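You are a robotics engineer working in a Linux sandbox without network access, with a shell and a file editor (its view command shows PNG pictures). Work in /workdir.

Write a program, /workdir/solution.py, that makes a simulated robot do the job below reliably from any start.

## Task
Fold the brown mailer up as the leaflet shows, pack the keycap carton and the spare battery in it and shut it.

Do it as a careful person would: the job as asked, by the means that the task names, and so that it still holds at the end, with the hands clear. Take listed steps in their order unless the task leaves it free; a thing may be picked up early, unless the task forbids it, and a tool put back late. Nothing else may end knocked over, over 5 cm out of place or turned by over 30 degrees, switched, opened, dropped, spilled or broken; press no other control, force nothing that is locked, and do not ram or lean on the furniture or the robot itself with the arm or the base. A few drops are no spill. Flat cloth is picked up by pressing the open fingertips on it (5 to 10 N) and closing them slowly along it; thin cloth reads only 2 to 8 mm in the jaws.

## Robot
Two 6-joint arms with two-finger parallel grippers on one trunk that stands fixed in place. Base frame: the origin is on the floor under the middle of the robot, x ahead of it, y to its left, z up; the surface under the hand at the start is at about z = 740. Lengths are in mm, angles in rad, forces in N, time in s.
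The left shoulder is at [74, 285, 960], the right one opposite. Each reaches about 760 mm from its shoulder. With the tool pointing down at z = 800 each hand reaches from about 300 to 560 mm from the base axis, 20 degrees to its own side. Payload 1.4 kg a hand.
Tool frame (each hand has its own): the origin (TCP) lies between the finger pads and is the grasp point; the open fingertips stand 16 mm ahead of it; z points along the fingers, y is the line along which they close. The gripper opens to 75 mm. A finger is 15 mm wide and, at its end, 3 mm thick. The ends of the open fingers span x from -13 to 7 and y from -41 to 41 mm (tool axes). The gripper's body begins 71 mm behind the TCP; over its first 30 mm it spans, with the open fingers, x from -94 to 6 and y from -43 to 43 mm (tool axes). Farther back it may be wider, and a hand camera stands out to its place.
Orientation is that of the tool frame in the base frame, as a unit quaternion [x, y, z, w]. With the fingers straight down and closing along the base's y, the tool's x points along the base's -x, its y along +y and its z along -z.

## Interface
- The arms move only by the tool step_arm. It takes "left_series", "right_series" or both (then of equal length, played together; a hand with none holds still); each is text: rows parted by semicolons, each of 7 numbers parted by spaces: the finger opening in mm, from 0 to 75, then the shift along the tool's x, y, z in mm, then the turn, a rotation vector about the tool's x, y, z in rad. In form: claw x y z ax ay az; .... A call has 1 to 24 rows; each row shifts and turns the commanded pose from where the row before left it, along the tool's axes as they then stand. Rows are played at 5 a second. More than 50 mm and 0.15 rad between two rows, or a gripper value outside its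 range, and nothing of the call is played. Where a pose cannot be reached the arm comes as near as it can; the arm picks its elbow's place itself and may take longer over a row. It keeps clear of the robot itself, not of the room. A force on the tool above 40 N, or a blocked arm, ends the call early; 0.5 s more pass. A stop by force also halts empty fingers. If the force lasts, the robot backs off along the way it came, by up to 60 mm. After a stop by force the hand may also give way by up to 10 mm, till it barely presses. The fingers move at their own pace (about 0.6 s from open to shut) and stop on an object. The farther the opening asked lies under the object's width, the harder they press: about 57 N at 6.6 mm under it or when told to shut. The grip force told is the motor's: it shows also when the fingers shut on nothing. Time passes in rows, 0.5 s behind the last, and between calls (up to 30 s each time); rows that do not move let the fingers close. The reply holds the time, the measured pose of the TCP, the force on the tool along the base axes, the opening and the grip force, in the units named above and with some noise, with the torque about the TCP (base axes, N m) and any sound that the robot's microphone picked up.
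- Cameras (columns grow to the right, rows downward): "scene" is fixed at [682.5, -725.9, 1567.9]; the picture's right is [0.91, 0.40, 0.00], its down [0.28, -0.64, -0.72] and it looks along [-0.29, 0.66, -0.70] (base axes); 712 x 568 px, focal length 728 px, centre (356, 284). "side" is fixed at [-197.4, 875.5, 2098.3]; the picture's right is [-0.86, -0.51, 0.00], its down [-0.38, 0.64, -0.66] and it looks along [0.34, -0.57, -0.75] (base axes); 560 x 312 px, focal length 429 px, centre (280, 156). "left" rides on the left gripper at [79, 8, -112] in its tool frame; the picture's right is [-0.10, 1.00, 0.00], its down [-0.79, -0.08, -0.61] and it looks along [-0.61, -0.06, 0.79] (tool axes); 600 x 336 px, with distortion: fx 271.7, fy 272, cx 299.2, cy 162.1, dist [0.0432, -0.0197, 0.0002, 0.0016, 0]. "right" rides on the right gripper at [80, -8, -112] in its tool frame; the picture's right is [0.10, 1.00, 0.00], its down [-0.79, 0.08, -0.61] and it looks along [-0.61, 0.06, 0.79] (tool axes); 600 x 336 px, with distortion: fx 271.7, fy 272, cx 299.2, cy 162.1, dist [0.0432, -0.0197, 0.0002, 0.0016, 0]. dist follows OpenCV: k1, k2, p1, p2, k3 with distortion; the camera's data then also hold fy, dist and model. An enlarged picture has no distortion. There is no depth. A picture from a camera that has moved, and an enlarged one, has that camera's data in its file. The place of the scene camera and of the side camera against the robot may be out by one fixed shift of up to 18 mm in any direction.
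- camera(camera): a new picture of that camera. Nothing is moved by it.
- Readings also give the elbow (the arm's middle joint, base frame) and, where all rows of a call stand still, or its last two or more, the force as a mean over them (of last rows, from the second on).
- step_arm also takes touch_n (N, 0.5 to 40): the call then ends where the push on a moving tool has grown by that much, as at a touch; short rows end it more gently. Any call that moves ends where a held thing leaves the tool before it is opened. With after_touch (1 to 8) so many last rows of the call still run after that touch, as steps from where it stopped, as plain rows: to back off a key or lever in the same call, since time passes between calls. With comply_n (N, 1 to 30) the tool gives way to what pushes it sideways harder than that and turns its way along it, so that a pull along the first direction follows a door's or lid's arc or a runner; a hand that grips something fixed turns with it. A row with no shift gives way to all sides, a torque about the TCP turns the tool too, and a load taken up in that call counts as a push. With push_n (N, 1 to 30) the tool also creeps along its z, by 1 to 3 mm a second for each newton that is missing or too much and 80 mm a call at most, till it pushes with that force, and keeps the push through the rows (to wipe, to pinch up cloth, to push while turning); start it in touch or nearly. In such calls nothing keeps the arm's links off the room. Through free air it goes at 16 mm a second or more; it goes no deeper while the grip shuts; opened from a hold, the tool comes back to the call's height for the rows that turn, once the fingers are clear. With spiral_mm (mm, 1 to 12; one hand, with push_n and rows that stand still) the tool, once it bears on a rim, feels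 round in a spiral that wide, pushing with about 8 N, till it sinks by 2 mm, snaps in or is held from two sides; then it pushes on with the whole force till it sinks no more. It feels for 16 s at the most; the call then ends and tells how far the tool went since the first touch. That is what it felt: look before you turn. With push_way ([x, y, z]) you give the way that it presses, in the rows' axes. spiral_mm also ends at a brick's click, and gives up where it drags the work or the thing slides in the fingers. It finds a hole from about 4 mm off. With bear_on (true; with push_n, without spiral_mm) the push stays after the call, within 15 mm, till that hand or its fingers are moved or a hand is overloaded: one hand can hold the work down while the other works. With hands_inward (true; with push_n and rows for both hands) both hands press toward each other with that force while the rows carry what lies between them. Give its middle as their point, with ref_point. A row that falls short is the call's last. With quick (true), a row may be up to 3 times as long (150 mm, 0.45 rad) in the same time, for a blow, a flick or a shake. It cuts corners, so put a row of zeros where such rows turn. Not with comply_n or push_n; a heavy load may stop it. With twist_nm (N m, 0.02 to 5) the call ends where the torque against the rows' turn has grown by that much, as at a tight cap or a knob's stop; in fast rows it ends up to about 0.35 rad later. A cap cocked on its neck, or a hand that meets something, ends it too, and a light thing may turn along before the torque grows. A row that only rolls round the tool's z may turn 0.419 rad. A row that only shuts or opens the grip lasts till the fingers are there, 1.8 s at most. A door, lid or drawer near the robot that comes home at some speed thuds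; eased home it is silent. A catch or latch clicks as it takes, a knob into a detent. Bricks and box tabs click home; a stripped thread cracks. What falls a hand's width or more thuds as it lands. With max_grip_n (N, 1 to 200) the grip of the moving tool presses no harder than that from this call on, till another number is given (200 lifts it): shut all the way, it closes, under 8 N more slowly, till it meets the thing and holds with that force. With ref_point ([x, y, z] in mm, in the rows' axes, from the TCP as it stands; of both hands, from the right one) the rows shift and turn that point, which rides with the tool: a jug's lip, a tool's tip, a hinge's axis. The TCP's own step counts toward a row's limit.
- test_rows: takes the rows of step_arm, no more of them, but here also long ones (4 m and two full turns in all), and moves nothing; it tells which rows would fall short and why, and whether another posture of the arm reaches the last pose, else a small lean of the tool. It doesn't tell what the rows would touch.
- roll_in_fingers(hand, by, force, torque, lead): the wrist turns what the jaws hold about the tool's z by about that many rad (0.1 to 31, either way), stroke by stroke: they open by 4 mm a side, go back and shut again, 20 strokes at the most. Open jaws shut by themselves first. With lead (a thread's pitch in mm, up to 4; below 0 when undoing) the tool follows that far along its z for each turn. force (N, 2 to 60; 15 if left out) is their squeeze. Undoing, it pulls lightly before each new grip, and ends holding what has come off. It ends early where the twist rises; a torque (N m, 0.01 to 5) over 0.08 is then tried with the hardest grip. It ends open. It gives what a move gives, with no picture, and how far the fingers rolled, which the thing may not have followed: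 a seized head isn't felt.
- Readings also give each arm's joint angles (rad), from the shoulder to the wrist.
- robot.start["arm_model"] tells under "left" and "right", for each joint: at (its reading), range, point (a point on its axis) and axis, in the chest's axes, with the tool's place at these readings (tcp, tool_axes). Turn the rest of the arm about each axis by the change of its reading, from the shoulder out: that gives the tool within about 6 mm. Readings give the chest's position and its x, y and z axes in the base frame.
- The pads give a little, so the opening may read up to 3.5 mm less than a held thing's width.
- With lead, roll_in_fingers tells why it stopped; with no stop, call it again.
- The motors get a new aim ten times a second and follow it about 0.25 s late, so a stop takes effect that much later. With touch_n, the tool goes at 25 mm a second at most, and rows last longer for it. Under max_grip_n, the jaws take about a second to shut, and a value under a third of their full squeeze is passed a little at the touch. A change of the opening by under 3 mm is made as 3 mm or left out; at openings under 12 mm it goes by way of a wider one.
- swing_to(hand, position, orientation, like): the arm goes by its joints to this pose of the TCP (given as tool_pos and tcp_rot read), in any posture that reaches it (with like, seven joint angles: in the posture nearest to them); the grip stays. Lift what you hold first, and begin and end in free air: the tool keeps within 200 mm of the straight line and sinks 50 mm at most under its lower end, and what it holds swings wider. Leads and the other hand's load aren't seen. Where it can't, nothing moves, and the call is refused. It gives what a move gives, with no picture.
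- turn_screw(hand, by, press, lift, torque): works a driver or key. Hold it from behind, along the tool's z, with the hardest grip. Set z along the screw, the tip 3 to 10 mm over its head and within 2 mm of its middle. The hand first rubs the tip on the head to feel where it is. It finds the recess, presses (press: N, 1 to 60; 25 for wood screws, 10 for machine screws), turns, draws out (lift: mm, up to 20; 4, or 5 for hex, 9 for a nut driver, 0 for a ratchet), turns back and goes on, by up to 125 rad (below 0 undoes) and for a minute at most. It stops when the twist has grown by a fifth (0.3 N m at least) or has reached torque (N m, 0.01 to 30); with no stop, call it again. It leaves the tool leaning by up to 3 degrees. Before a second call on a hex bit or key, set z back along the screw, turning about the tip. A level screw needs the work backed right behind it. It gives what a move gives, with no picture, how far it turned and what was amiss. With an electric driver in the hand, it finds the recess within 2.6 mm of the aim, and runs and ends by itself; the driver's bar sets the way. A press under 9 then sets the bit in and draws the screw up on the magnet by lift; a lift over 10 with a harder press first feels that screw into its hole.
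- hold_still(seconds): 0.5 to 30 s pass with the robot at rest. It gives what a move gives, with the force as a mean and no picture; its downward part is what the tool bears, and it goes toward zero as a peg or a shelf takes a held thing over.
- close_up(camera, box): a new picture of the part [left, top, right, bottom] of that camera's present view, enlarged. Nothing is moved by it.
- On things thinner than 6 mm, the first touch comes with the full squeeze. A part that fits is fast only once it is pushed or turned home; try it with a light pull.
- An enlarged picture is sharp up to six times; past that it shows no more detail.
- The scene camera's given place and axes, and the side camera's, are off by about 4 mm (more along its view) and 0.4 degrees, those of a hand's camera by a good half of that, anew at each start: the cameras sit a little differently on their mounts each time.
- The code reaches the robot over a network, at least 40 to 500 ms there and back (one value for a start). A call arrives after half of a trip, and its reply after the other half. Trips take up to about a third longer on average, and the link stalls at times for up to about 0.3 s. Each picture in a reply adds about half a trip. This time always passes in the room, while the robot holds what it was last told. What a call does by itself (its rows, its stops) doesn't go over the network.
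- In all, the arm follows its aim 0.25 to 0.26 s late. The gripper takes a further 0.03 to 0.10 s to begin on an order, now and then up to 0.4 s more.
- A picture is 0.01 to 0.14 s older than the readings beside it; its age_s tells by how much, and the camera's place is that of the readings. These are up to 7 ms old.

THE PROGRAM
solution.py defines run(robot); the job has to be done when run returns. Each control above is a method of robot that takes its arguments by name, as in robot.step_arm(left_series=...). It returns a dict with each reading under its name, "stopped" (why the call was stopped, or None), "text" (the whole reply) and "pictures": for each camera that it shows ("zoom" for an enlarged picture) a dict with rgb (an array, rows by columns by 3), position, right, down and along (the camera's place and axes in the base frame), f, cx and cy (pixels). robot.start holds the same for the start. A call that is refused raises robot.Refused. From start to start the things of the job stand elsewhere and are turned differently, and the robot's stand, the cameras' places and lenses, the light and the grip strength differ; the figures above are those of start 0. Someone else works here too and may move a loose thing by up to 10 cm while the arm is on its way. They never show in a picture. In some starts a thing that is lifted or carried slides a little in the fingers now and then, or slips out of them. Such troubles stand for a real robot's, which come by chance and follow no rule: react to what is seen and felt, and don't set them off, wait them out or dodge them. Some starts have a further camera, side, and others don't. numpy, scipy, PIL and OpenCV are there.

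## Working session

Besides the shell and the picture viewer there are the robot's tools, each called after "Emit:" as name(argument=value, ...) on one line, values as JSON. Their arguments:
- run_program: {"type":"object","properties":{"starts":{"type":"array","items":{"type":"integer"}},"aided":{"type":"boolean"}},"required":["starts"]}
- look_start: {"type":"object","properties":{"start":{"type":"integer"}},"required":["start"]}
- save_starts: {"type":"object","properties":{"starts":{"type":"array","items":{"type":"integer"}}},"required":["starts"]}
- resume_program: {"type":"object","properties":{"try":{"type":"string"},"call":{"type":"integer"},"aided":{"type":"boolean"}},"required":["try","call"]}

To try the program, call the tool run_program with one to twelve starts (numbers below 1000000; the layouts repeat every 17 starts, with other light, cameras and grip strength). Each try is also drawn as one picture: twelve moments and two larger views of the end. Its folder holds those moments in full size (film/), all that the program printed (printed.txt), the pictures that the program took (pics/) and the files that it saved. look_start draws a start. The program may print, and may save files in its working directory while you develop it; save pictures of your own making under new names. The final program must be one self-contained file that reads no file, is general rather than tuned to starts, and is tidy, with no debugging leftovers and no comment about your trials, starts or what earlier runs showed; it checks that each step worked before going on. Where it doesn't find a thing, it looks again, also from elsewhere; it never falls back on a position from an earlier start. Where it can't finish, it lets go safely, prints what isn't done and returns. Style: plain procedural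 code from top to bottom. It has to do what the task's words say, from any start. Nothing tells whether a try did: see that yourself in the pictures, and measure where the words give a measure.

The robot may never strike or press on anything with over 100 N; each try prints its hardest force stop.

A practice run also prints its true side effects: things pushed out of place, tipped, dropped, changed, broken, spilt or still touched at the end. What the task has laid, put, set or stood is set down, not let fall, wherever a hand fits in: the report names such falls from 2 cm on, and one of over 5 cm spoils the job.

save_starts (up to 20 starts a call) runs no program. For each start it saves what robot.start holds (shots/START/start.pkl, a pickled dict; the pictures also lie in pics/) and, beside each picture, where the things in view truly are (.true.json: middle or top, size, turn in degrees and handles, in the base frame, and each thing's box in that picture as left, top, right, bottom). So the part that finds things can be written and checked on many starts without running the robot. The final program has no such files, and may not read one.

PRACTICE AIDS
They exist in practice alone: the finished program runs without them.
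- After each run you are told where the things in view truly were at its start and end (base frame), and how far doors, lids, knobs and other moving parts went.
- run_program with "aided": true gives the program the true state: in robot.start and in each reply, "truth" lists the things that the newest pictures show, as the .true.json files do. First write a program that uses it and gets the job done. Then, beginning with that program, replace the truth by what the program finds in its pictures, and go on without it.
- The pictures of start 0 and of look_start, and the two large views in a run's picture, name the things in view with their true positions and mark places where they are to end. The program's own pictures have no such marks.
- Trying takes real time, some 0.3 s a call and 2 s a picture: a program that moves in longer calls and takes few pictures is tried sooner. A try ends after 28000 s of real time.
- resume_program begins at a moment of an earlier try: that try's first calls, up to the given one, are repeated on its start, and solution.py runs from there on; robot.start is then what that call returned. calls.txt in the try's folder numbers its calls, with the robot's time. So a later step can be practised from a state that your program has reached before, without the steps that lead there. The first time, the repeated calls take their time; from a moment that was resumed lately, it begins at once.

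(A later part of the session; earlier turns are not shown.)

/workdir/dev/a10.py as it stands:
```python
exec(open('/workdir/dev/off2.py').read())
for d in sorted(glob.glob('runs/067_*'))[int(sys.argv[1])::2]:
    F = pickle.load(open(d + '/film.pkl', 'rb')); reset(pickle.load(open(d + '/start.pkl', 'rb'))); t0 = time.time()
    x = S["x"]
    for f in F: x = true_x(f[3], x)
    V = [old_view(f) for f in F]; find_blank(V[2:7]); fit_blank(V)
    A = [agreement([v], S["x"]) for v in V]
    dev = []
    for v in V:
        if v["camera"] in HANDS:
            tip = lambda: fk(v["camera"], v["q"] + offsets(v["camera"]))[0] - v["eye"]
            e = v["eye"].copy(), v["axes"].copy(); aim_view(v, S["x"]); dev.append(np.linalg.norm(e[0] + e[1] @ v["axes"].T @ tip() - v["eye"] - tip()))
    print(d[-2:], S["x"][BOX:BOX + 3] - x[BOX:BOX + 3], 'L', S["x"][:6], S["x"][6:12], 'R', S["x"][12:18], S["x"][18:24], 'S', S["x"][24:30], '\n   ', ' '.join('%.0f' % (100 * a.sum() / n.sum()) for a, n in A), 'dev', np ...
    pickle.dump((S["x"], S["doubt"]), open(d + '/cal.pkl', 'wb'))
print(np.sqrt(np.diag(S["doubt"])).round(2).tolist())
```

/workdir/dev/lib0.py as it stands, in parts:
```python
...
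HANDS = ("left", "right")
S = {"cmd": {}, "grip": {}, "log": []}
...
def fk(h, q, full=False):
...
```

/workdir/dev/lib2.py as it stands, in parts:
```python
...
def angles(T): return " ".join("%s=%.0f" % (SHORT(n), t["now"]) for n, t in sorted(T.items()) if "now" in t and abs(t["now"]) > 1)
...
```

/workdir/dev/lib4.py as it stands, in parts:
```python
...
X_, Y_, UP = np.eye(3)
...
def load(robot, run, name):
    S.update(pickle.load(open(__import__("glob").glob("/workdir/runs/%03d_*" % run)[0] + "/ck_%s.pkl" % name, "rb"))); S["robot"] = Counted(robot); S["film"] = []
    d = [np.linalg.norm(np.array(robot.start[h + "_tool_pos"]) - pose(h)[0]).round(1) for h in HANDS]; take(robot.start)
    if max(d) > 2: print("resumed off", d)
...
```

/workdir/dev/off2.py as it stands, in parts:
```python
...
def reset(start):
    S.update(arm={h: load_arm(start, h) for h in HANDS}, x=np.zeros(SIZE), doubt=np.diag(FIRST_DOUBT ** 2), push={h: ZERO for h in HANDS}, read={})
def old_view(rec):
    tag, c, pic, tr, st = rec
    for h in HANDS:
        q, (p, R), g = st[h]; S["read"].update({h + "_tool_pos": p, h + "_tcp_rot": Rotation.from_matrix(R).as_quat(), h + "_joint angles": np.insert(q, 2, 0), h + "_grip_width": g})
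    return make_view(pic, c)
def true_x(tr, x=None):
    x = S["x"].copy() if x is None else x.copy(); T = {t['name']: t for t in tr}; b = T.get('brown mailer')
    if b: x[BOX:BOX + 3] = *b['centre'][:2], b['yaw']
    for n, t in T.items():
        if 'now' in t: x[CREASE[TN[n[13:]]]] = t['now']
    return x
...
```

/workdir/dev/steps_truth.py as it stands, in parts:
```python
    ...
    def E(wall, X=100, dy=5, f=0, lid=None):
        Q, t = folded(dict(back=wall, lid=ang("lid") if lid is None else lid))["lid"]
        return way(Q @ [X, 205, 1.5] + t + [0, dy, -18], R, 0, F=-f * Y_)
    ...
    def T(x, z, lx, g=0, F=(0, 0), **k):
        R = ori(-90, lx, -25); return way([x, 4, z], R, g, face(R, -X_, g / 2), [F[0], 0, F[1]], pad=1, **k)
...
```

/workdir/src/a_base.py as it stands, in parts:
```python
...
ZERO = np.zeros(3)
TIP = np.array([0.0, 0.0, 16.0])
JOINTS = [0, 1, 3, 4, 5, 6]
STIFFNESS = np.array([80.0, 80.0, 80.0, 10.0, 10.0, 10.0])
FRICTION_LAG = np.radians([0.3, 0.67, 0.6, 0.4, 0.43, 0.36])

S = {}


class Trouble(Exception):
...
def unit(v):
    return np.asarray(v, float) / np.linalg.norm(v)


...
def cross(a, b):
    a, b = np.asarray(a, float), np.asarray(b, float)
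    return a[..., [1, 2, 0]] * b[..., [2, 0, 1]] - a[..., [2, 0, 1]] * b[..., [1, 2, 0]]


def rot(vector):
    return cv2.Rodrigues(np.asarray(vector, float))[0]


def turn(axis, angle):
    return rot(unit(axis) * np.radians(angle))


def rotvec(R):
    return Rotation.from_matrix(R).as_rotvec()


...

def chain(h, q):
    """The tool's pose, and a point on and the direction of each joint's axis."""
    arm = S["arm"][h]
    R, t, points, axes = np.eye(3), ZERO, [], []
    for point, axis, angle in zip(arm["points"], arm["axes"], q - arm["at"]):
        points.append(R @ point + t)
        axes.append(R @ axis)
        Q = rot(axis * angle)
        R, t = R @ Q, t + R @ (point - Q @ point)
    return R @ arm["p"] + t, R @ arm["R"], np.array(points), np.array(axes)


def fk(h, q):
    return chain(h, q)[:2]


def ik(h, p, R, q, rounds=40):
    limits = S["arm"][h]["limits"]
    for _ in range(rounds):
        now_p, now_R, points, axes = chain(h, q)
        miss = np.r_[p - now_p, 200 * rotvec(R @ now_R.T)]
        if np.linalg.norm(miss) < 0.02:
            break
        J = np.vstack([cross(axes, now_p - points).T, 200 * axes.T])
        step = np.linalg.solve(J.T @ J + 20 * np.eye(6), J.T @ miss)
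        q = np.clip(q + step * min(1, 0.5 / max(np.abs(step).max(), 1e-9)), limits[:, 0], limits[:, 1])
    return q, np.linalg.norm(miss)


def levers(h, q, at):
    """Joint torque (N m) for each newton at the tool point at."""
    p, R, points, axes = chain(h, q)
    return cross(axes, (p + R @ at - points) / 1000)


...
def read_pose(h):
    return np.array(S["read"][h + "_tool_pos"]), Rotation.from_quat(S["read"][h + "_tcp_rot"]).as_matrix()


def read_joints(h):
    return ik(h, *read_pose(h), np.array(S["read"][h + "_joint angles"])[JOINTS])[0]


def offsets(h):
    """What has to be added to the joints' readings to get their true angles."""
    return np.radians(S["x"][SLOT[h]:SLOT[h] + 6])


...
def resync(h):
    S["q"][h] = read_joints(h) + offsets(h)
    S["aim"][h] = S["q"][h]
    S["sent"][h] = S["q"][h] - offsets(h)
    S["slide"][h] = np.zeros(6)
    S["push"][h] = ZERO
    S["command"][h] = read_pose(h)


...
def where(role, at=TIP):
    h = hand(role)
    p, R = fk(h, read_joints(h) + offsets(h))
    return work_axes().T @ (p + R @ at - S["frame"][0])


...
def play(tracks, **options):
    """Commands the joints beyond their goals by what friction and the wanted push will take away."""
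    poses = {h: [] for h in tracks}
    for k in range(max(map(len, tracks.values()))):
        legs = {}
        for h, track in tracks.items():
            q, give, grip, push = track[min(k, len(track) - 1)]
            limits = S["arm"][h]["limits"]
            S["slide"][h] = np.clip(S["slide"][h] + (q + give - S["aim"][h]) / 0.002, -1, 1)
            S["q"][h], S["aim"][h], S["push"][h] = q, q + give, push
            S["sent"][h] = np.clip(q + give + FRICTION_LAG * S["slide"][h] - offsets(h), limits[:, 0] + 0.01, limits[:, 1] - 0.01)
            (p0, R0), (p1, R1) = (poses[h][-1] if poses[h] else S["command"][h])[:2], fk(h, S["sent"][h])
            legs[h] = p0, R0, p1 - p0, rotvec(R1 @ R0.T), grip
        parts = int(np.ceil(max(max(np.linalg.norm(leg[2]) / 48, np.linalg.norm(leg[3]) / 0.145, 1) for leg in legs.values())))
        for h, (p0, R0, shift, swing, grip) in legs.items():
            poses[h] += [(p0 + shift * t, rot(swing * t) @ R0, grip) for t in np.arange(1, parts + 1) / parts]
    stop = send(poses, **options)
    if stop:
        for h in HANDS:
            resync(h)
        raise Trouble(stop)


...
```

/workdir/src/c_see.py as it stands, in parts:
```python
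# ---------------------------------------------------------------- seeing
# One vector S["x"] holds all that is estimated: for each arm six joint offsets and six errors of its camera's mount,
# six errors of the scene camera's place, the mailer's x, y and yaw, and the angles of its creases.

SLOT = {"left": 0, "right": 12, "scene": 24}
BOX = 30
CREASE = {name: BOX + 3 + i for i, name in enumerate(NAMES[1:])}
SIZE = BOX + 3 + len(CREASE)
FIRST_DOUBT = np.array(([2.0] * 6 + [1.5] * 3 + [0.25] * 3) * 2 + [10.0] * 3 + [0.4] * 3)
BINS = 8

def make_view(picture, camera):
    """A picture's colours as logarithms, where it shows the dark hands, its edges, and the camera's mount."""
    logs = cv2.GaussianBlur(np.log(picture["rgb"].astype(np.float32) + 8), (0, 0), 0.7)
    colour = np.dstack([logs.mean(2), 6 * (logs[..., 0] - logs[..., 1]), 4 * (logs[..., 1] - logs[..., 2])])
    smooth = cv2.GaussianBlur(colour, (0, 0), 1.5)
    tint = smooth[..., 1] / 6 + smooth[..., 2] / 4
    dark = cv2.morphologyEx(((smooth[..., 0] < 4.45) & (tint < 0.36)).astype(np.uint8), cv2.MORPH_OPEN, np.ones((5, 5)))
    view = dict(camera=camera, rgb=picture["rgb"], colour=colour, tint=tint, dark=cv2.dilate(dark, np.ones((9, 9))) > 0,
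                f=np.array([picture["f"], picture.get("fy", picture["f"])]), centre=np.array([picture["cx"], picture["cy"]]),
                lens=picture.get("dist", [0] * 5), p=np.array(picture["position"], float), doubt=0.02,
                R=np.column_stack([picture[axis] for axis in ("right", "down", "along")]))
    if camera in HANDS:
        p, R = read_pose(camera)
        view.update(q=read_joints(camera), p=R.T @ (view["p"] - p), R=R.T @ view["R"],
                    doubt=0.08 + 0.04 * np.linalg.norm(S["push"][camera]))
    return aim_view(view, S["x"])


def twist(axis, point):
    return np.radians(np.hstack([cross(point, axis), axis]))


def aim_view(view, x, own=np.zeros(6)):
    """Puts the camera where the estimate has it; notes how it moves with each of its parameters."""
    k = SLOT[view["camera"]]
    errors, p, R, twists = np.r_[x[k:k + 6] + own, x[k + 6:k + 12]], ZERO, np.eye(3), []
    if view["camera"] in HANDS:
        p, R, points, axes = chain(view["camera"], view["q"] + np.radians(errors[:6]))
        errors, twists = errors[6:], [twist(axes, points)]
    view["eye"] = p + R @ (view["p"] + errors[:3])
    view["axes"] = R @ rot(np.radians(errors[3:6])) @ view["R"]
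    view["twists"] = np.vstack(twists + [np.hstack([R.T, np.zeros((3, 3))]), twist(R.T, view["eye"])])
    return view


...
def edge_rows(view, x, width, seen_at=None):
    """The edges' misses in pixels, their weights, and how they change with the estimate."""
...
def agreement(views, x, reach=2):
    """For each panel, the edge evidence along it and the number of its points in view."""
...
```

```bash
cd /workdir; cat > dev/a11.py <<'E'
exec(open('/workdir/dev/off2.py').read())
out = []
for d in sorted(glob.glob('runs/067_*'))[int(sys.argv[1])::2]:
    F = pickle.load(open(d + '/film.pkl', 'rb')); st = pickle.load(open(d + '/start.pkl', 'rb')); reset(st)
    xt = S["x"]
    for f in F: xt = true_x(f[3], xt)
    X, D = pickle.load(open(d + '/cal.pkl', 'rb')); S["x"] = X.copy(); rec = []; prev = {h: np.array(st[h + "_joint angles"])[JOINTS] for h in HANDS}
    for f in F:
        v = old_view(f)
        if v["camera"] not in HANDS: continue
        v["doubt"] = 1.5; S["doubt"] = np.eye(BOX) * 1e-6; S["x"] = X.copy()
        fit([v], np.full(SIZE - BOX, 1e-3), (3, 3, 2, 2, 2, 1.5, 1.5, 1, 1, 1, 1, .8, .8, .8))
        J, miss, w = edge_rows(v, S["x"], .8); k = SLOT[v["camera"]] + 6; J = J[:, k:k + 6]
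        Rb = turn(UP, X[BOX + 2]); pb = np.r_[X[BOX:BOX + 2], TABLE]; a, n = agreement([v], S["x"])
        rec.append(dict(h=v["camera"], q=v["q"], dq=v["q"] - prev[v["camera"]], p=v["p"], R=v["R"], eye=Rb.T @ (v["eye"] - pb), axes=Rb.T @ v["axes"], H=J.T @ (J * w[:, None]), score=a.sum() / n.sum(), n=n.sum())); prev[v["camera"]] = v["q"]
    out.append((d, S["arm"], xt[BOX:BOX + 3], rec)); print(d, [int(100 * r["score"]) for r in rec])
pickle.dump(out, open('/tmp/poses%s.pkl' % sys.argv[1], 'wb'))
E
export OMP_NUM_THREADS=1 OPENBLAS_NUM_THREADS=1; python3 dev/a11.py 0 > /tmp/o0 & python3 dev/a11.py 1 > /tmp/o1; wait; cat /tmp/o0 /tmp/o1
cat > dev/a12.py <<'E'
exec(open('/workdir/dev/off2.py').read())
np.set_printoptions(precision=2)
ALL = pickle.load(open('/tmp/poses0.pkl', 'rb')) + pickle.load(open('/tmp/poses1.pkl', 'rb'))
def grav(h, q):
    p, R, pts, axs = chain(h, q)
    ms = [(1, 1.2, (pts[1] + pts[2]) / 2), (2, 1.0, (pts[2] + pts[3]) / 2), (3, .4, pts[3]), (4, .4, pts[4]), (5, .7, pts[5] + R[:, 2] * 30)]
    return np.array([sum(m * 9.81e-3 * np.dot(axs[j], cross(c - pts[j], [0, 0, -1])) for k, m, c in ms if k >= j) for j in range(6)])
rows = []
for s, (d, arm, box, rec) in enumerate(ALL):
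    S["arm"] = arm; Rb = turn(UP, box[2]); pb = np.r_[box[:2], TABLE]; X = pickle.load(open(d + '/cal.pkl', 'rb'))[0]
    for r in rec:
        if r["score"] < .45: continue
        h = r["h"]; k = SLOT[h]; x = np.zeros(SIZE); x[k:k + 6] = X[k:k + 6]; v = aim_view(dict(camera=h, q=r["q"], p=r["p"], R=r["R"]), x); R = fk(h, r["q"] + np.radians(x[k:k + 6]))[1]
        eye, axes = Rb @ r["eye"] + pb, Rb @ r["axes"]; e = np.r_[R.T @ (eye - v["eye"]), np.degrees(R.T @ rotvec(axes @ v["axes"].T))]
        loc = lambda T: np.hstack([(T[:, :3] + cross(T[:, 3:], v["eye"])) @ R, np.degrees(T[:, 3:]) @ R]).T
        A = loc(v["twists"]); B = loc(np.array([[1, 0, 0, 0, 0, 0], [0, 1, 0, 0, 0, 0], [0, 0, 1, 0, 0, 0], twist(UP, pb)]))
        rows.append(dict(s=s, h=h, e=e + A[:, :6] @ x[k:k + 6], A=A, B=B, H=r["H"], g=grav(h, r["q"]), q=r["q"], dq=r["dq"], tip=R.T @ (fk(h, r["q"] + np.radians(x[k:k + 6]))[0] - v["eye"])))
def solve(name, shared, per=None, show=True, jn=.05, boxsd=(.3, .3, .01, .3), quiet=False):
    ns = len(shared(rows[0])[1]); npn = len(per(rows[0])[1]) if per else 0; m = 28 + 2 * npn; N = ns + m * len(ALL)
    pr = np.r_[shared(rows[0])[1], np.tile(np.r_[FIRST_DOUBT[:24], boxsd, np.tile(per(rows[0])[1], 2) if per else []], len(ALL))]
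    H = np.diag(1 / pr ** 2); g = np.zeros(N); Js = []; ld = 0
    for r in rows:
        J = np.zeros((6, N)); J[:, :ns] = shared(r)[0]; o = ns + m * r["s"]; k = SLOT[r["h"]]; J[:, o + k:o + k + 12] = r["A"]; J[:, o + 24:o + 28] = -r["B"]
        if per: J[:, o + 28 + npn * (k > 0):][:, :npn] = per(r)[0]
        W = np.linalg.inv(np.linalg.inv(r["H"] * 4) + jn ** 2 * r["A"][:, :6] @ r["A"][:, :6].T); H += J.T @ W @ J; g += J.T @ W @ r["e"]; Js.append((J, W)); ld -= np.linalg.slogdet(W)[1]
    x = np.linalg.solve(H, g); E = np.array([r["e"] - J @ x for r, (J, W) in zip(rows, Js)]); chi = sum(e @ W @ e for e, (J, W) in zip(E, Js))
    tip = np.array([e[:3] + cross(np.radians(e[3:]), r["tip"]) for e, r in zip(E, rows)])
    print(name, 'chi %.0f/%d' % (chi, E.size), 'evid %.0f' % (chi + ((x / pr) ** 2).sum() + np.linalg.slogdet(H)[1] + 2 * np.log(pr).sum() + ld), 'tip', tip.std(0), 'rot', E[:, 3:].std(0), 'shared', x[:ns])
    P = x[ns:].reshape(len(ALL), m)
    if show: print('   mean', P.mean(0), '\n   sd', P.std(0))
    return x, E
none = lambda r: (np.zeros((6, 0)), [])
sag = lambda r: (r["A"][:, :6] * r["g"], [1] * 6)
back = lambda r: (r["A"][:, :6] * np.tanh(r["dq"] / .02), [1] * 6)
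gsign = lambda r: (r["A"][:, :6] * np.tanh(r["g"] / .1), [1] * 6)
const = lambda r: (r["A"], [2] * 12)
cat = lambda *fs: lambda r: (np.hstack([f(r)[0] for f in fs]), np.concatenate([f(r)[1] for f in fs]))
if __name__ == '__main__':
  solve('plain', none); solve('sag', sag); solve('back', back, show=0); solve('sag+back', cat(sag, back), show=0); solve('sag+gs', cat(sag, gsign), show=0); solve('sag+const', cat(sag, const), show=0)
  print(np.array([r["g"] for r in rows]).mean(0), np.array([r["g"] for r in rows]).std(0))
E
python3 dev/a12.py
```

```text
runs/067_start0 [67, 62, 71, 63, 72, 65, 59, 53, 49, 58, 24, 43, 50, 70, 80, 67]
runs/067_start10 [67, 45, 69, 72, 74, 71, 81, 64, 85, 61, 74, 50, 74, 57, 57, 79]
runs/067_start13 [41, 69, 60, 71, 60, 72, 60, 46, 59, 54, 40, 45, 52, 66, 83, 71]
runs/067_start15 [71, 57, 78, 75, 53, 66, 51, 55, 53, 56, 26, 57, 48, 72, 81, 63]
runs/067_start4 [61, 41, 54, 53, 68, 34, 70, 48, 68, 49, 63, 47, 69, 50, 65, 57]
runs/067_start7 [58, 48, 46, 60, 59, 60, 66, 51, 76, 63, 66, 44, 63, 42, 68, 79]
runs/067_start1 [9, 60, 43, 60, 51, 62, 35, 74, 53, 81, 12, 82, 35, 56, 73, 80]
runs/067_start12 [32, 73, 44, 64, 48, 72, 29, 73, 23, 74, 17, 74, 30, 61, 63, 72]
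runs/067_start14 [37, 69, 72, 69, 53, 63, 67, 66, 57, 61, 33, 70, 65, 71, 75, 68]
runs/067_start2 [36, 45, 63, 59, 63, 36, 43, 53, 46, 51, 40, 44, 49, 56, 68, 44]
runs/067_start5 [38, 59, 44, 61, 66, 62, 56, 73, 56, 51, 50, 53, 71, 46, 74, 66]
runs/067_start9 [75, 71, 62, 79, 53, 74, 69, 74, 75, 60, 53, 61, 63, 68, 78, 74]
plain chi 4474/972 evid 3944 tip [1.13 1.29 1.04] rot [0.17 0.24 0.14] shared []
   mean [ 0.28 -0.03  0.38 -0.37  0.43 -0.1  -0.38 -0.82 -0.14  0.02 -0.11  0.05 -0.06  0.21  0.25 -0.02  0.1  -0.11  0.16 -0.15 -1.35 -0.04 -0.01  0.01 -1.28 -0.26  0.   -0.09] 
   sd [0.64 1.   1.11 1.5  1.38 2.06 1.81 1.37 1.77 0.13 0.17 0.08 0.49 1.08 1.06 1.61 1.21 2.17 2.34 1.39 2.8  0.12 0.11 0.07 1.29 0.51 0.   0.36]
sag chi 4068/972 evid 3606 tip [0.99 1.29 1.07] rot [0.17 0.19 0.14] shared [ 0.    0.04  0.24  0.59  0.99 -0.  ]
   mean [ 0.26 -0.39 -0.91 -0.34  0.36 -0.13 -0.44 -0.83  0.81 -0.02 -0.11  0.05 -0.07 -0.17 -1.04  0.05  0.03 -0.12  0.03 -0.17 -0.25 -0.02 -0.    0.01 -1.39 -0.25 -0.   -0.09] 
   sd [0.65 0.99 1.13 1.52 1.38 2.07 1.81 1.34 1.85 0.13 0.17 0.07 0.49 1.08 1.07 1.62 1.21 2.17 2.33 1.34 2.82 0.12 0.12 0.07 1.29 0.51 0.   0.36]
back chi 3579/972 evid 3002 tip [1.04 1.07 1.05] rot [0.18 0.2  0.11] shared [-0.19 -0.05 -0.01 -0.07 -0.06 -0.1 ]
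sag+back chi 3175/972 evid 2661 tip [0.95 1.04 1.09] rot [0.16 0.19 0.11] shared [ 0.    0.06  0.27  0.45  1.41 -0.   -0.18 -0.07 -0.   -0.04  0.02 -0.09]
sag+gs chi 3617/972 evid 3091 tip [0.99 1.25 1.05] rot [0.16 0.15 0.14] shared [ 0.   -0.    0.29  0.09 -2.71  0.    0.    0.02 -1.06  0.52  0.84  0.  ]
sag+const chi 4068/972 evid 3640 tip [0.98 1.29 1.07] rot [0.17 0.19 0.14] shared [ 0.    0.04  0.28  0.59  1.   -0.    0.09 -0.28 -1.14 -0.13  0.19 -0.12 -0.21 -0.13  0.33 -0.02 -0.06  0.21]
[0.   6.31 5.01 0.27 0.08 0.  ] [0.   1.18 0.15 0.19 0.08 0.  ]
```

```bash
cd /workdir; cat > dev/a13.py <<'E'
exec(open('/workdir/dev/a12.py').read().split("if __name__")[0])
qm = np.array([0, .5, 1.5, .8, 1.57, 0])
play_ = lambda r: (r["A"][:, :6] * np.where(abs(r["g"]) > .06, np.sign(r["g"]), -np.tanh(r["dq"] / .02)), [1] * 6)
base = cat(sag, back, gsign)
solve('sag+back+gs', base, show=0)
solve('sag+play', cat(sag, play_), show=0)
solve('gain', base, lambda r: (r["A"][:, :6] * (r["q"] - qm), [.3] * 6), show=0)
solve('sin1', base, lambda r: (np.hstack([r["A"][:, :6] * np.sin(r["q"]), r["A"][:, :6] * np.cos(r["q"])]), [.3] * 12), show=0)
solve('sin2', base, lambda r: (np.hstack([r["A"][:, :6] * np.sin(2 * r["q"]), r["A"][:, :6] * np.cos(2 * r["q"])]), [.2] * 12), show=0)
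solve('perback', base, lambda r: (back(r)[0], [.1] * 6), show=0)
solve('persag', base, lambda r: (sag(r)[0], [.1, .1, .1, .5, .5, .5]), show=0)
def geo(r):
    S["arm"] = ALL[r["s"]][1]; p, R, pts, axs = chain(r["h"], r["q"]); eye = p - R @ r["tip"]; T = []
    for i in range(6):
        e1 = unit(cross(axs[i], axs[i - 1] + [1e-3, 0, 0] if i not in (2, 3) else pts[i] - pts[i - 1])) if i else EX; e2 = cross(axs[i], e1)
        T += [np.r_[e1, 0, 0, 0], np.r_[e2, 0, 0, 0], np.r_[axs[i], 0, 0, 0], twist(e1, pts[i]), twist(e2, pts[i])]
    T = np.array(T); return np.hstack([(T[:, :3] + cross(T[:, 3:], eye)) @ R, np.degrees(T[:, 3:]) @ R]).T, [1, 1, 1, .2, .2] * 6
for r in rows: r["geo"] = geo(r)
solve('pergeo', base, lambda r: r["geo"], show=0)
solve('perlen', base, lambda r: (r["geo"][0], [1, 1, 1, .001, .001] * 6), show=0)
solve('pertilt', base, lambda r: (r["geo"][0], [.01, .01, .01, .2, .2] * 6), show=0)
solve('sharedgeo', cat(base, lambda r: r["geo"]), show=0)
solve('sharedgain', cat(base, lambda r: (r["A"][:, :6] * (r["q"] - qm), [.5] * 6)), show=0)
for jn in (.08, .12, .16): solve('jn%g' % jn, base, show=0, jn=jn)
E
python3 dev/a13.py
```

```text
sag+back+gs chi 2500/972 evid 1929 tip [0.86 0.98 1.05] rot [0.16 0.15 0.11] shared [ 0.    0.02  0.37 -0.09 -3.   -0.   -0.19 -0.05  0.03  0.    0.05 -0.1   0.    0.09 -1.47  0.6   1.05 -0.  ]
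sag+play chi 3117/972 evid 2554 tip [0.96 1.04 1.08] rot [0.16 0.17 0.11] shared [ 0.    0.01  0.29  0.24  1.46 -0.    0.19  0.07 -1.13  0.15 -0.02  0.09]
gain chi 1887/972 evid 1557 tip [0.67 0.8  0.84] rot [0.15 0.15 0.12] shared [ 0.    0.05  0.5  -0.56 -2.9  -0.   -0.17 -0.08 -0.01 -0.01  0.05 -0.13  0.   -0.09 -2.14  0.62  0.98 -0.  ]
sin1 chi 1789/972 evid 1517 tip [0.67 0.79 0.84] rot [0.15 0.15 0.12] shared [ 0.    0.05  0.5  -0.53 -2.79 -0.   -0.19 -0.09 -0.02 -0.02  0.04 -0.09  0.   -0.04 -1.95  0.6   0.96 -0.  ]
sin2 chi 1678/972 evid 1436 tip [0.64 0.78 0.8 ] rot [0.14 0.14 0.13] shared [ 0.    0.04  0.48 -0.58 -2.59 -0.   -0.18 -0.08 -0.02 -0.02  0.03 -0.07  0.   -0.   -1.87  0.6   0.93 -0.  ]
perback chi 2083/972 evid 1749 tip [0.76 0.83 0.92] rot [0.15 0.16 0.12] shared [ 0.    0.01  0.4  -0.16 -2.96 -0.   -0.2  -0.04  0.05  0.02  0.05 -0.11  0.    0.11 -1.6   0.66  1.01 -0.  ]
persag chi 2221/972 evid 1747 tip [0.79 0.97 0.86] rot [0.15 0.16 0.11] shared [ 0.    0.01  0.37 -0.13 -3.06 -0.   -0.19 -0.05  0.02  0.    0.06 -0.1   0.    0.12 -1.47  0.61  1.05 -0.  ]
pergeo chi 569/972 evid 444 tip [0.48 0.56 0.6 ] rot [0.09 0.1  0.07] shared [ 0.    0.05  0.14  0.16 -1.12  0.   -0.18 -0.04  0.01  0.   -0.06 -0.07  0.   -0.16 -0.26  0.55  0.37  0.  ]
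perlen chi 1002/972 evid 694 tip [0.51 0.6  0.7 ] rot [0.12 0.13 0.1 ] shared [ 0.    0.09  0.18  0.35 -1.66 -0.   -0.17 -0.05  0.02 -0.   -0.02 -0.09  0.   -0.67 -0.36  0.55  0.59 -0.  ]
pertilt chi 1483/972 evid 1251 tip [0.82 0.88 0.9 ] rot [0.12 0.12 0.09] shared [ 0.   -0.02  0.19 -0.1  -1.81  0.   -0.21 -0.02  0.02  0.01 -0.05 -0.08  0.    0.58 -0.81  0.66  0.53  0.  ]
sharedgeo chi 1739/972 evid 1167 tip [0.8  0.95 0.98] rot [0.13 0.13 0.09] shared [ 0.    0.14  0.38  0.55 -1.11 -0.   -0.16 -0.04  0.01 -0.04 -0.05 -0.07  0.   -1.47 -0.6   0.36  0.38 -0.    3.27  2.81  0.45  0.05  0.05  0.39 -0.45  0.33 -0.3   0.13  0.26  0.76  0.33  0.02  0.01
 -1.02 -1.4   0.33 -0.01 -0.    1.13 -0.34 -0.1  -0.41  0.15  0.35  0.1  -0.75 -0.13 -0.08]
sharedgain chi 2368/972 evid 1814 tip [0.84 0.97 1.  ] rot [0.15 0.15 0.12] shared [ 0.    0.17  0.76 -1.68 -1.95 -0.   -0.18 -0.13 -0.06 -0.04  0.04 -0.15  0.   -0.92 -3.41  0.69  0.89 -0.   -0.13 -0.67  0.51 -0.75  0.2   0.06]
jn0.08 chi 1634/972 evid 1214 tip [0.91 1.03 1.06] rot [0.16 0.15 0.11] shared [ 0.   -0.01  0.37 -0.22 -2.89 -0.   -0.19 -0.02  0.04  0.01  0.05 -0.1   0.    0.28 -1.5   0.64  1.01 -0.  ]
jn0.12 chi 1106/972 evid 936 tip [0.95 1.08 1.08] rot [0.16 0.15 0.11] shared [ 0.   -0.02  0.36 -0.3  -2.54 -0.   -0.19 -0.    0.06  0.02  0.04 -0.09  0.    0.35 -1.48  0.66  0.92 -0.  ]
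jn0.16 chi 826/972 evid 884 tip [0.98 1.11 1.1 ] rot [0.16 0.15 0.11] shared [ 0.   -0.03  0.33 -0.34 -2.16 -0.   -0.19  0.01  0.07  0.03  0.02 -0.09  0.    0.36 -1.4   0.67  0.82 -0.  ]
```

```bash
cd /workdir; cat > dev/a13.py <<'E'
exec(open('/workdir/dev/a12.py').read().split("if __name__")[0])
def geo(r):
    S["arm"] = ALL[r["s"]][1]; p, R, pts, axs = chain(r["h"], r["q"]); eye = p - R @ r["tip"]; T = []
    for i in range(6):
        e1 = unit(cross(axs[i], axs[i - 1] + [1e-3, 0, 0] if i not in (2, 3) else pts[i] - pts[i - 1])) if i else EX; e2 = cross(axs[i], e1)
        T += [np.r_[e1, 0, 0, 0], np.r_[e2, 0, 0, 0], np.r_[axs[i], 0, 0, 0], twist(e1, pts[i]), twist(e2, pts[i])]
    T = np.array(T); return np.hstack([(T[:, :3] + cross(T[:, 3:], eye)) @ R, np.degrees(T[:, 3:]) @ R]).T, [1, 1, 1, .2, .2] * 6
for r in rows: r["geo"] = geo(r)
G = lambda a=1, b=.2: lambda r: (r["geo"][0], [a, a, a, b, b] * 6)
sel = lambda f, js: lambda r: (f(r)[0][:, js], np.array(f(r)[1])[js])
gs = lambda w: lambda r: (r["A"][:, :6] * np.tanh(r["g"] / w), [1] * 6)
b05 = sel(back, [0, 5])
solve('none', none, G(), show=0); solve('b05', b05, G(), show=0)
solve('b05+sag', cat(b05, sel(sag, [1, 2, 3, 4])), G(), show=0)
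for w in (.02, .05, .1, .2): solve('b05+gs%g' % w, cat(b05, sel(gs(w), [3, 4])), G(), show=0)
m = cat(b05, sel(gs(.05), [3, 4]))
solve('+back', cat(m, sel(back, [1, 2, 3, 4])), G(), show=0); solve('+sag', cat(m, sel(sag, [1, 2, 3, 4])), G(), show=0)
for a, b in ((.5, .1), (1, .1), (1.5, .1), (1, .3), (2, .2)): solve('geo %g %g' % (a, b), m, G(a, b), show=0)
x, E = solve('all', m, G(), show=0); P = x[4:].reshape(12, -1)[:, 28:].reshape(24, 6, 5); print(P.mean(0)); print(P.std(0))
for r in rows[:14]: print(r["h"], r["g"][3:5], r["q"])
E
python3 dev/a13.py
```

```text
none chi 1095/972 evid 1181 tip [0.64 0.67 0.58] rot [0.11 0.15 0.12] shared []
b05 chi 784/972 evid 738 tip [0.58 0.56 0.61] rot [0.11 0.15 0.07] shared [-0.16 -0.05]
b05+sag chi 683/972 evid 595 tip [0.52 0.56 0.61] rot [0.1  0.13 0.07] shared [-0.16 -0.06  0.06  0.08  0.68  0.65]
b05+gs0.02 chi 653/972 evid 535 tip [0.54 0.55 0.59] rot [0.1  0.12 0.07] shared [-0.18 -0.07  2.27  0.28]
b05+gs0.05 chi 589/972 evid 420 tip [0.51 0.56 0.6 ] rot [0.1  0.11 0.07] shared [-0.18 -0.08  1.01  0.25]
b05+gs0.1 chi 588/972 evid 433 tip [0.5  0.56 0.61] rot [0.1  0.11 0.07] shared [-0.18 -0.07  0.65  0.23]
b05+gs0.2 chi 616/972 evid 474 tip [0.48 0.57 0.6 ] rot [0.1  0.11 0.07] shared [-0.18 -0.07  0.57  0.22]
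+back chi 582/972 evid 443 tip [0.5  0.55 0.6 ] rot [0.1  0.11 0.07] shared [-0.18 -0.08  0.9   0.25 -0.01  0.01 -0.02 -0.01]
+sag chi 578/972 evid 406 tip [0.48 0.56 0.61] rot [0.1  0.1  0.07] shared [-0.18 -0.08  0.8   0.32  0.02  0.13  0.27 -0.45]
geo 0.5 0.1 chi 1168/972 evid 988 tip [0.7  0.73 0.78] rot [0.12 0.13 0.08] shared [-0.19 -0.08  1.12  0.29]
geo 1 0.1 chi 770/972 evid 539 tip [0.52 0.58 0.65] rot [0.11 0.12 0.08] shared [-0.18 -0.08  1.11  0.28]
geo 1.5 0.1 chi 631/972 evid 345 tip [0.46 0.5  0.61] rot [0.11 0.12 0.07] shared [-0.16 -0.08  1.1   0.27]
geo 1 0.3 chi 527/972 evid 399 tip [0.5  0.55 0.58] rot [0.09 0.1  0.07] shared [-0.19 -0.08  0.97  0.23]
geo 2 0.2 chi 412/972 evid 182 tip [0.41 0.44 0.55] rot [0.09 0.1  0.07] shared [-0.16 -0.07  0.98  0.24]
all chi 589/972 evid 420 tip [0.51 0.56 0.6 ] rot [0.1  0.11 0.07] shared [-0.18 -0.08  1.01  0.25]
[[ 1.63  0.17 -0.05  0.    0.03]
 [-0.03  0.05  0.13 -0.04  0.  ]
 [-0.01 -0.03  0.13  0.02  0.02]
 [ 0.07 -0.34  0.13 -0.01 -0.03]
 [ 0.17 -0.13 -0.03 -0.03  0.  ]
 [ 0.2   0.03 -0.2  -0.11 -0.  ]]
[[2.67 0.96 0.27 0.22 0.36]
 [0.63 0.27 0.29 0.09 0.01]
 [0.06 0.51 0.29 0.07 0.11]
 [0.11 0.89 0.29 0.12 0.07]
 [0.64 0.29 0.36 0.09 0.04]
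 [0.54 0.36 0.65 0.07 0.02]]
left [0.16 0.  ] [ 0.05 -0.    1.89  1.25  1.57 -1.52]
right [0.16 0.01] [ 0.05 -0.01  1.9   1.25  1.56 -1.53]
left [0.04 0.  ] [-0.    0.14  1.79  1.3   1.56 -0.  ]
right [0.04 0.  ] [-0.    0.14  1.8   1.3   1.56  0.  ]
left [0.16 0.01] [0.56 0.2  1.7  1.24 1.56 0.56]
right [0.15 0.01] [0.56 0.2  1.7  1.24 1.56 0.56]
left [0.27 0.07] [ 0.48  0.29  1.69  1.08  1.41 -1.08]
right [0.27 0.07] [ 0.48  0.29  1.69  1.08  1.42 -1.08]
left [0.17 0.12] [ 0.37  0.4   1.63  1.1   1.3  -1.99]
right [0.17 0.12] [ 0.37  0.4   1.63  1.1   1.29 -1.99]
left [0.7  0.04] [ 0.59 -0.13  2.36  0.44  1.48 -0.18]
right [0.69 0.04] [ 0.58 -0.12  2.36  0.44  1.48 -0.18]
left [0.39 0.17] [0.25 0.17 2.08 0.69 1.17 1.35]
right [0.38 0.17] [0.26 0.18 2.08 0.69 1.18 1.35]
```

```bash
cd /workdir; cat > dev/a14.py <<'E'
exec(open('/workdir/dev/a13.py').read().split("solve('none'")[0])
sh = cat(b05, sel(gs(.06), [3, 4]), sel(sag, [1, 2, 3, 4]))
def base6(r):
    S["arm"] = ALL[r["s"]][1]; p, R, pts, axs = chain(r["h"], r["q"]); eye = p - R @ r["tip"]
    T = np.vstack([np.c_[np.eye(3), np.zeros((3, 3))], twist(np.eye(3), np.array([0, 0, 920.]))]); return np.hstack([(T[:, :3] + cross(T[:, 3:], eye)) @ R, np.degrees(T[:, 3:]) @ R]).T
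names = ['off%d' % i for i in range(6)] + ['mt'] * 3 + ['mr'] * 3 + sum([['t%d' % i] * 3 + ['r%d' % i] * 2 for i in range(6)], [])
names = names * 2 + ['bx', 'by', 'bz', 'brx', 'bry', 'brz'] + ['box'] * 4
sd = {n: (2 if n[0] == 'o' else 1.5 if n[0] == 't' or n == 'mt' else 3 if n in ('bx', 'by', 'bz') else .2) for n in names}; sd['box'] = .3
ns = 8; m = len(names); N = ns + 12 * m; jn = .03
for r in rows:
    J = np.zeros((6, m)); k = 42 * (r["h"] == "right"); J[:, k:k + 12] = r["A"]; J[:, k + 12:k + 42] = r["geo"][0]; J[:, 84:90] = base6(r); J[:, 90:] = -r["B"] * [1, 1, .01, 1]; r["J"] = J; r["Js"] = sh(r)[0]
scale = 4; xs = np.array([-.17, -.07, .8, .25, 0, .1, .2, 0])
for it in range(150):
    acc = {n: [] for n in sd}; pr = np.array([sd[n] for n in names]); Hs = np.eye(ns); gsum = np.zeros(ns); chi = 0; dof = 0; X = []; E = []
    for s in range(12):
        R_ = [r for r in rows if r["s"] == s]; J = np.vstack([r["J"] for r in R_]); Js = np.vstack([r["Js"] for r in R_]); e = np.concatenate([r["e"] for r in R_])
        from scipy.linalg import block_diag
        C = block_diag(*[np.linalg.inv(r["H"] * scale) + jn ** 2 * r["A"][:, :6] @ r["A"][:, :6].T for r in R_]); W = np.linalg.inv(C)
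        P = np.linalg.inv(np.diag(1 / pr ** 2) + J.T @ W @ J); x = P @ J.T @ W @ (e - Js @ xs); X.append(x); res = e - Js @ xs - J @ x; E += list(res.reshape(-1, 6))
        gam = 1 - np.diag(P) / pr ** 2; chi += res @ W @ res; dof += len(e) - gam.sum()
        for n, a, b in zip(names, x, gam): acc[n].append((a * a, b))
        Wt = np.linalg.inv(C + J * pr ** 2 @ J.T); Hs += Js.T @ Wt @ Js; gsum += Js.T @ Wt @ e
    xs = np.linalg.solve(Hs, gsum)
    for n in sd:
        if n != 'box': a = np.sum(acc[n], 0); sd[n] = max(1e-3, np.sqrt(sd[n] * np.sqrt(a[0] / a[1])) ** 2 / sd[n] * 1) if 0 else max(1e-3, (a[0] / a[1]) ** .25 * sd[n] ** .5)
E = np.array(E); tip = np.array([e[:3] + cross(np.radians(e[3:]), r["tip"]) for e, r in zip(E, rows)])
print({n: round(float(v), 2) for n, v in sd.items()}, xs, chi / dof, tip.std(0)); print(np.array(X)[:, 84:90].T); print(np.array(X).mean(0))
E
python3 dev/a14.py
```

```text
{'off0': 0.53, 'off1': 0.26, 'off2': 0.18, 'off3': 1.66, 'off4': 1.36, 'off5': 2.05, 'mt': 2.06, 'mr': 0.13, 't0': 1.85, 'r0': 0.17, 't1': 0.06, 'r1': 0.0, 't2': 0.52, 'r2': 0.0, 't3': 0.45, 'r3': 0.0, 't4': 0.04, 'r4': 0.01, 't5': 0.8, 'r5': 0.1, 'bx': 6.54, 'by': 0.0, 'bz': 0.0, 'brx': 0.0, 'bry': 0.67, 'brz': 0.31, 'box': 0.3} [-0.14 -0.06  0.64  0.16  0.03  0.14  0.27  0.56] 1.0488110068908432 [0.44 0.45 0.63]
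[[-1.11  4.69  3.84  5.04  6.87 -2.87  7.33 -2.77  3.57  9.98 13.76 -2.73]
 [-0.    0.   -0.   -0.    0.   -0.    0.    0.    0.    0.    0.    0.  ]
 [-0.   -0.   -0.   -0.   -0.    0.   -0.    0.   -0.   -0.   -0.   -0.  ]
 [ 0.    0.    0.    0.    0.    0.    0.    0.    0.    0.   -0.    0.  ]
 [-0.77 -0.26 -0.71 -0.3  -0.64 -0.72 -0.42 -0.57 -0.92 -0.61 -0.57 -0.96]
 [ 0.11  0.03 -0.4   0.42  0.12 -0.06  0.32  0.09 -0.12  0.36 -0.18  0.19]]
[ 0.26  0.02  0.01 -1.05  0.05 -0.08 -0.06 -1.08  0.36  0.02 -0.12  0.01 -0.35  0.34  0.32  0.09  0.06 -0.   -0.    0.    0.   -0.   -0.01  0.03  0.04  0.   -0.    0.03 -0.1   0.03  0.    0.    0.
 -0.   -0.    0.    0.    0.31  0.24 -0.05 -0.02  0.   -0.04 -0.04 -0.01 -0.54 -0.12  0.05  0.59 -0.14 -0.63 -0.03 -0.01  0.    0.65  0.41 -0.85 -0.02  0.01 -0.    0.    0.    0.   -0.   -0.02  0.19
  0.05  0.    0.    0.    0.05  0.04 -0.   -0.    0.   -0.    0.   -0.    0.   -0.05 -0.27 -0.09 -0.03  0.    3.8   0.   -0.    0.   -0.62  0.07 -0.01  0.    0.   -0.04]
```

```bash
cd /workdir; python3 - <<'E'
import re
def sub(f, a, b):
    s = open(f).read(); assert s.count(a) == 1, (f, a, s.count(a)); open(f, 'w').write(s.replace(a, b))
A = 'src/a_base.py'; C = 'src/c_see.py'
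sub(A, '''FRICTION_LAG = np.radians([0.3, 0.67, 0.6, 0.4, 0.43, 0.36])
''', '''FRICTION_LAG = np.radians([0.3, 0.67, 0.6, 0.4, 0.43, 0.36])
GEAR_PLAY = np.radians([0.15, 0.1, 0.1, 0.4, 0.2, 0.07])
GEAR_FLEX = np.radians([0.05, 0.05, 0.12, 0.3, 0.4, 0.3])
AS_DRAWN = np.zeros(6)
''')
sub(A, '''def chain(h, q):
    """The tool's pose, and a point on and the direction of each joint's axis."""
    arm = S["arm"][h]
    R, t, points, axes = np.eye(3), ZERO, [], []
''', '''def chain(h, q, foot=None):
    """The tool's pose, and a point on and the direction of each joint's axis; foot shifts and turns the whole arm."""
    arm, foot = S["arm"][h], S["x"][SLOT[h]:SLOT[h] + 6] if foot is None else foot
    R, points, axes = rot(np.radians(foot[3:])), [], []
    t = foot[:3] + arm["points"][0] - R @ arm["points"][0]
''')
sub(A, '''def fk(h, q):
    return chain(h, q)[:2]


def ik(h, p, R, q, rounds=40):''', '''def fk(h, q, foot=None):
    return chain(h, q, foot)[:2]


def ik(h, p, R, q, rounds=40, foot=None):''')
sub(A, "now_p, now_R, points, axes = chain(h, q)", "now_p, now_R, points, axes = chain(h, q, foot)")
sub(A, '''[JOINTS])[0]


def offsets(h):
    """What has to be added to the joints' readings to get their true angles."""
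    return np.radians(S["x"][SLOT[h]:SLOT[h] + 6])
''', '''[JOINTS], foot=AS_DRAWN)[0]


def offsets(h):
    return np.radians(S["x"][SLOT[h] + 6:SLOT[h] + 12])


def sag(h, q):
    """How far the links give way behind their motors, under their weight and the hand's push."""
    _, R, points, axes = chain(h, q)
    middles = [(points[1] + points[2]) / 2, (points[2] + points[3]) / 2, points[3], points[4], points[5] + 30 * R[:, 2]]
    torque = -levers(h, q, TIP) @ S["push"][h]
    for last, (middle, newtons) in enumerate(zip(middles, (12, 10, 4, 4, 7)), 2):
        torque[:last] -= (cross(axes, middle - points) @ UP)[:last] * newtons / 1000
    return GEAR_FLEX * torque + GEAR_PLAY * np.tanh(torque / 0.06 - S["slide"][h] * [3, 0, 0, 0, 0, 3])


def true_joints(h):
    q = read_joints(h)
    return q + offsets(h) + sag(h, q)
''')
sub(A, '''    S["q"][h] = read_joints(h) + offsets(h)
    S["aim"][h] = S["q"][h]
    S["sent"][h] = S["q"][h] - offsets(h)
    S["slide"][h] = np.zeros(6)
    S["push"][h] = ZERO
    S["command"][h] = read_pose(h)
''', '''    S["slide"][h], S["push"][h] = np.zeros(6), ZERO
    S["q"][h] = S["aim"][h] = true_joints(h)
    S["sent"][h], S["command"][h] = read_joints(h), read_pose(h)
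''')
sub(A, "fk(h, read_joints(h) + offsets(h))", "fk(h, true_joints(h))")
sub(A, '''            S["sent"][h] = np.clip(q + give + FRICTION_LAG * S["slide"][h] - offsets(h), limits[:, 0] + 0.01, limits[:, 1] - 0.01)
''', '''            motors = q + give + FRICTION_LAG * S["slide"][h] - offsets(h) - sag(h, q)
            S["sent"][h] = np.clip(motors, limits[:, 0] + 0.01, limits[:, 1] - 0.01)
''')
sub(A, 'fk(h, S["sent"][h])', 'fk(h, S["sent"][h], AS_DRAWN)')
sub(C, '''for each arm six joint offsets and six errors of its camera's mount,
# six errors of the scene camera's place, the mailer's x, y and yaw, and the angles of its creases.

SLOT = {"left": 0, "right": 12, "scene": 24}
BOX = 30''', '''for each arm six errors each of its foot, its joints' readings and
# its camera's mount; six of the scene camera's mount; the mailer's x, y and yaw; and the angles of its creases.

SLOT = {"left": 0, "right": 18, "scene": 36}
BOX = 42''')
sub(C, '''FIRST_DOUBT = np.array(([2.0] * 6 + [1.5] * 3 + [0.25] * 3) * 2 + [10.0] * 3 + [0.4] * 3)
''', '''FIRST_GUESS = np.r_[np.tile(np.eye(18)[4] * -0.55, 2), np.zeros(SIZE - 36)]
FIRST_DOUBT = np.array(([2, 2, 2.5, 0.2, 0.3, 0.2, 0.6, 0.35, 0.35, 2, 2, 2] + [2] * 3 + [0.15] * 3) * 2 + [12] * 3 + [0.5] * 3)
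''')
sub(C, '''        p, R = read_pose(camera)
        view.update(q=read_joints(camera), p=''', '''        p, R = read_pose(camera)
        view.update(q=true_joints(camera) - offsets(camera), p=''')
sub(C, '''    errors, p, R, twists = np.r_[x[k:k + 6] + own, x[k + 6:k + 12]], ZERO, np.eye(3), []
    if view["camera"] in HANDS:
        p, R, points, axes = chain(view["camera"], view["q"] + np.radians(errors[:6]))
        errors, twists = errors[6:], [twist(axes, points)]
    view["eye"] = p + R @ (view["p"] + errors[:3])
    view["axes"] = R @ rot(np.radians(errors[3:6])) @ view["R"]
    view["twists"] = np.vstack(twists + [np.hstack([R.T, np.zeros((3, 3))]), twist(R.T, view["eye"])])
    return view
''', '''    mount, p, R, twists = x[k:k + 6] + own, ZERO, np.eye(3), []
    if view["camera"] in HANDS:
        p, R, points, axes = chain(view["camera"], view["q"] + np.radians(x[k + 6:k + 12] + own), x[k:k + 6])
        mount, twists = x[k + 12:k + 18], [np.eye(3, 6), twist(np.eye(3), points[0]), twist(axes, points)]
    view["eye"] = p + R @ (view["p"] + mount[:3])
    view["axes"] = R @ rot(np.radians(mount[3:])) @ view["R"]
    view["twists"] = np.vstack(twists + [R.T @ np.eye(3, 6), twist(R.T, view["eye"])])
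    return view
''')
sub(C, '''SLOT[view["camera"]]
            rows, miss''', '''SLOT[view["camera"]] + 6 * (view["camera"] in HANDS)
            rows, miss''')
O = 'dev/off2.py'
sub(O, 'x=np.zeros(SIZE), doubt', 'x=FIRST_GUESS.copy(), slide={h: np.zeros(6) for h in HANDS}, prev={h: np.array(start[h + "_joint angles"])[JOINTS] for h in HANDS if h + "_joint angles" in start}, doubt')
sub(O, '''"_grip_width": g})
''', '''"_grip_width": g})
        if h in S["prev"] and abs(q - S["prev"][h]).max() > .003: S["slide"][h] = np.tanh((q - S["prev"][h]) / .02)
        S["prev"][h] = q
''')
s = open('dev/a10.py').read().replace('''S["x"][:6], S["x"][6:12], 'R', S["x"][12:18], S["x"][18:24], 'S', S["x"][24:30],''', '''S["x"][:18], 'S', S["x"][36:42],''')
open('dev/a10.py', 'w').write(s)
E
export OMP_NUM_THREADS=1 OPENBLAS_NUM_THREADS=1; python3 dev/a10.py 0 > /tmp/o0 & python3 dev/a10.py 1 > /tmp/o1; wait; cat /tmp/o0 /tmp/o1 | cut -c1-250
```

```text
t0 [ 2.1 -0.2 -0.6] L [-1.5 -0.1 -0.   0.1 -0.9 -0.1  0.7 -0.2 -0.  -2.3  1.7  1.1 -2.2 -0.8 -1.7 -0.1 -0.1  0. ] S [ 6.6 -0.2 -8.3 -0.3 -0.1 -0.4] 
    68 63 48 72 64 72 66 61 52 47 50 57 24 43 50 70 80 66 dev 0.6 0.2 8.4
10 [-4.5  0.1  0.4] L [-0.3  1.  -1.2  0.  -0.5  0.  -0.  -0.2 -0.2 -0.1 -0.5  1.  -2.  -3.1  3.1  0.1 -0.   0. ] S [ -3.4  -0.3 -11.2   0.    0.2  -0.1] 
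    68 45 72 68 72 75 71 81 64 71 84 61 73 51 75 58 58 80 dev 0.6 0.3 8.2
13 [-3.1  3.8  0.3] L [ 0.8  1.7 -0.5  0.1 -0.8  0.1 -0.5 -0.1  0.  -0.  -1.1  1.8  1.  -0.7 -1.9  0.1 -0.2 -0. ] S [-2.6 10.6 -5.1  0.3 -0.2 -0. ] 
    42 68 28 60 71 60 73 61 46 50 59 52 40 -38 53 65 83 71 dev 5.8 0.9 8.4
15 [-5.4 -1.  -0.7] L [-1.3 -1.1 -0.6  0.  -0.6 -0.1  0.6 -0.2 -0.2 -1.2  0.  -1.5 -2.  -4.   0.3  0.  -0.2  0.1] S [-9.4 -1.2 -3.9  0.2  0.1 -0.7] 
    72 59 72 77 76 54 66 50 54 69 53 56 25 57 48 73 80 64 dev 0.6 0.3 8.0
t4 [-6.4 -1.8 -0. ] L [ 0.3  0.6 -1.1  0.1 -0.9  0.  -0.2 -0.   0.2 -0.5 -2.1 -3.1 -1.5  0.  -0.4  0.1 -0.2  0. ] S [ -9.9  -0.6 -11.    0.4  -0.   -0.2] 
    61 41 40 54 54 68 35 70 48 38 68 48 63 46 70 51 65 58 dev 0.6 0.3 7.9
t7 [ 3.9  1.1 -0.2] L [ 0.5  1.5 -0.2  0.1 -0.9  0.  -0.2 -0.1  0.  -2.1 -0.4  0.2  1.2 -0.2 -0.4 -0.   0.   0. ] S [ 6.5 -7.5 -6.6  0.1 -0.3  0.1] 
    59 49 72 47 60 59 61 66 52 72 77 64 66 44 64 42 69 79 dev 0.5 0.3 7.9
[1.81, 1.55, 1.48, 0.14, 0.18, 0.19, 0.29, 0.23, 0.23, 0.23, 0.13, 0.22, 0.42, 0.45, 0.9, 0.07, 0.07, 0.15, 1.77, 1.55, 1.66, 0.14, 0.17, 0.19, 0.29, 0.25, 0.26, 0.26, 0.14, 0.22, 0.47, 0.46, 0.96, 0.07, 0.07, 0.15, 3.62, 2.14, 2.12, 0.12, 0.1, 0.23]
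t1 [-7.8 -2.  -0.5] L [-1.9  0.1 -0.5  0.  -0.9 -0.1  1.  -0.2  0.  -1.1  1.  -1.2  1.4  1.   1.2  0.1 -0.1 -0. ] S [  7.9 -10.7 -19.1   0.3  -0.2  -0.3] 
    9 61 46 42 58 51 63 35 74 52 54 81 13 82 35 56 74 81 dev 0.4 0.2 8.3
12 [1.9 0.5 0.3] L [-1.1  1.6 -0.2  0.1 -1.1 -0.   0.2 -0.2  0.2 -2.1  0.8  2.7  3.8 -1.7 -3.6  0.2 -0.1  0. ] S [11.5  2.5 -6.7  0.5 -0.3 -0.2] 
    32 73 41 44 65 48 72 29 71 26 23 73 19 74 31 62 63 74 dev 0.7 0.3 8.0
14 [-3.1  0.9  0.5] L [ 0.4 -1.2  0.2  0.1 -0.8 -0.1  0.6  0.1 -0.2 -0.7  1.5  1.7  1.6 -0.5 -0.2 -0.  -0.1 -0. ] S [ -8.3   9.  -13.7  -0.1   0.3  -0. ] 
    37 68 63 72 70 54 63 67 65 64 57 61 33 70 66 72 77 68 dev 0.4 0.2 8.0
t2 [-9.7 -3.2 -0.4] L [-1.5 -0.6 -1.8  0.1 -0.8 -0.1  0.5 -0.1  0.1  0.1  0.6  1.5  0.7 -1.7  1.  -0.  -0.2  0. ] S [ -0.7 -12.  -16.   -0.1  -0.1  -0.4] 
    37 46 10 62 59 64 37 43 54 26 46 52 40 45 50 57 68 43 dev 0.7 0.3 8.0
t5 [-13.5   0.9   0.3] L [ 0.1 -3.2 -0.7 -0.  -0.6 -0.1  0.8 -0.2  0.   2.1  1.5 -4.1 -1.5  0.1  0.4 -0.2  0.   0. ] S [-10.    8.5  -6.2  -0.4   0.2   0.6] 
    38 60 62 43 61 67 62 57 74 69 57 51 50 54 72 48 76 66 dev 0.6 0.3 7.9
t9 [ 4.1 -1.7 -0.2] L [ 1.3  0.2 -0.1  0.2 -1.1  0.1 -0.6 -0.1  0.  -2.3 -2.7 -0.1 -2.2 -2.1  1.1  0.   0.   0. ] S [ -4.2  -3.2 -12.9  -0.1   0.1   0.1] 
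    74 73 71 62 81 54 75 69 74 71 75 61 53 61 64 67 78 75 dev 0.5 0.3 7.9
[1.8, 1.54, 1.52, 0.14, 0.17, 0.19, 0.29, 0.23, 0.24, 0.23, 0.14, 0.22, 0.45, 0.45, 0.92, 0.07, 0.07, 0.15, 1.77, 1.54, 1.55, 0.14, 0.18, 0.19, 0.29, 0.24, 0.24, 0.23, 0.14, 0.22, 0.48, 0.46, 0.94, 0.07, 0.08, 0.15, 3.8, 2.26, 3.18, 0.15, 0.15, 0.23]
```

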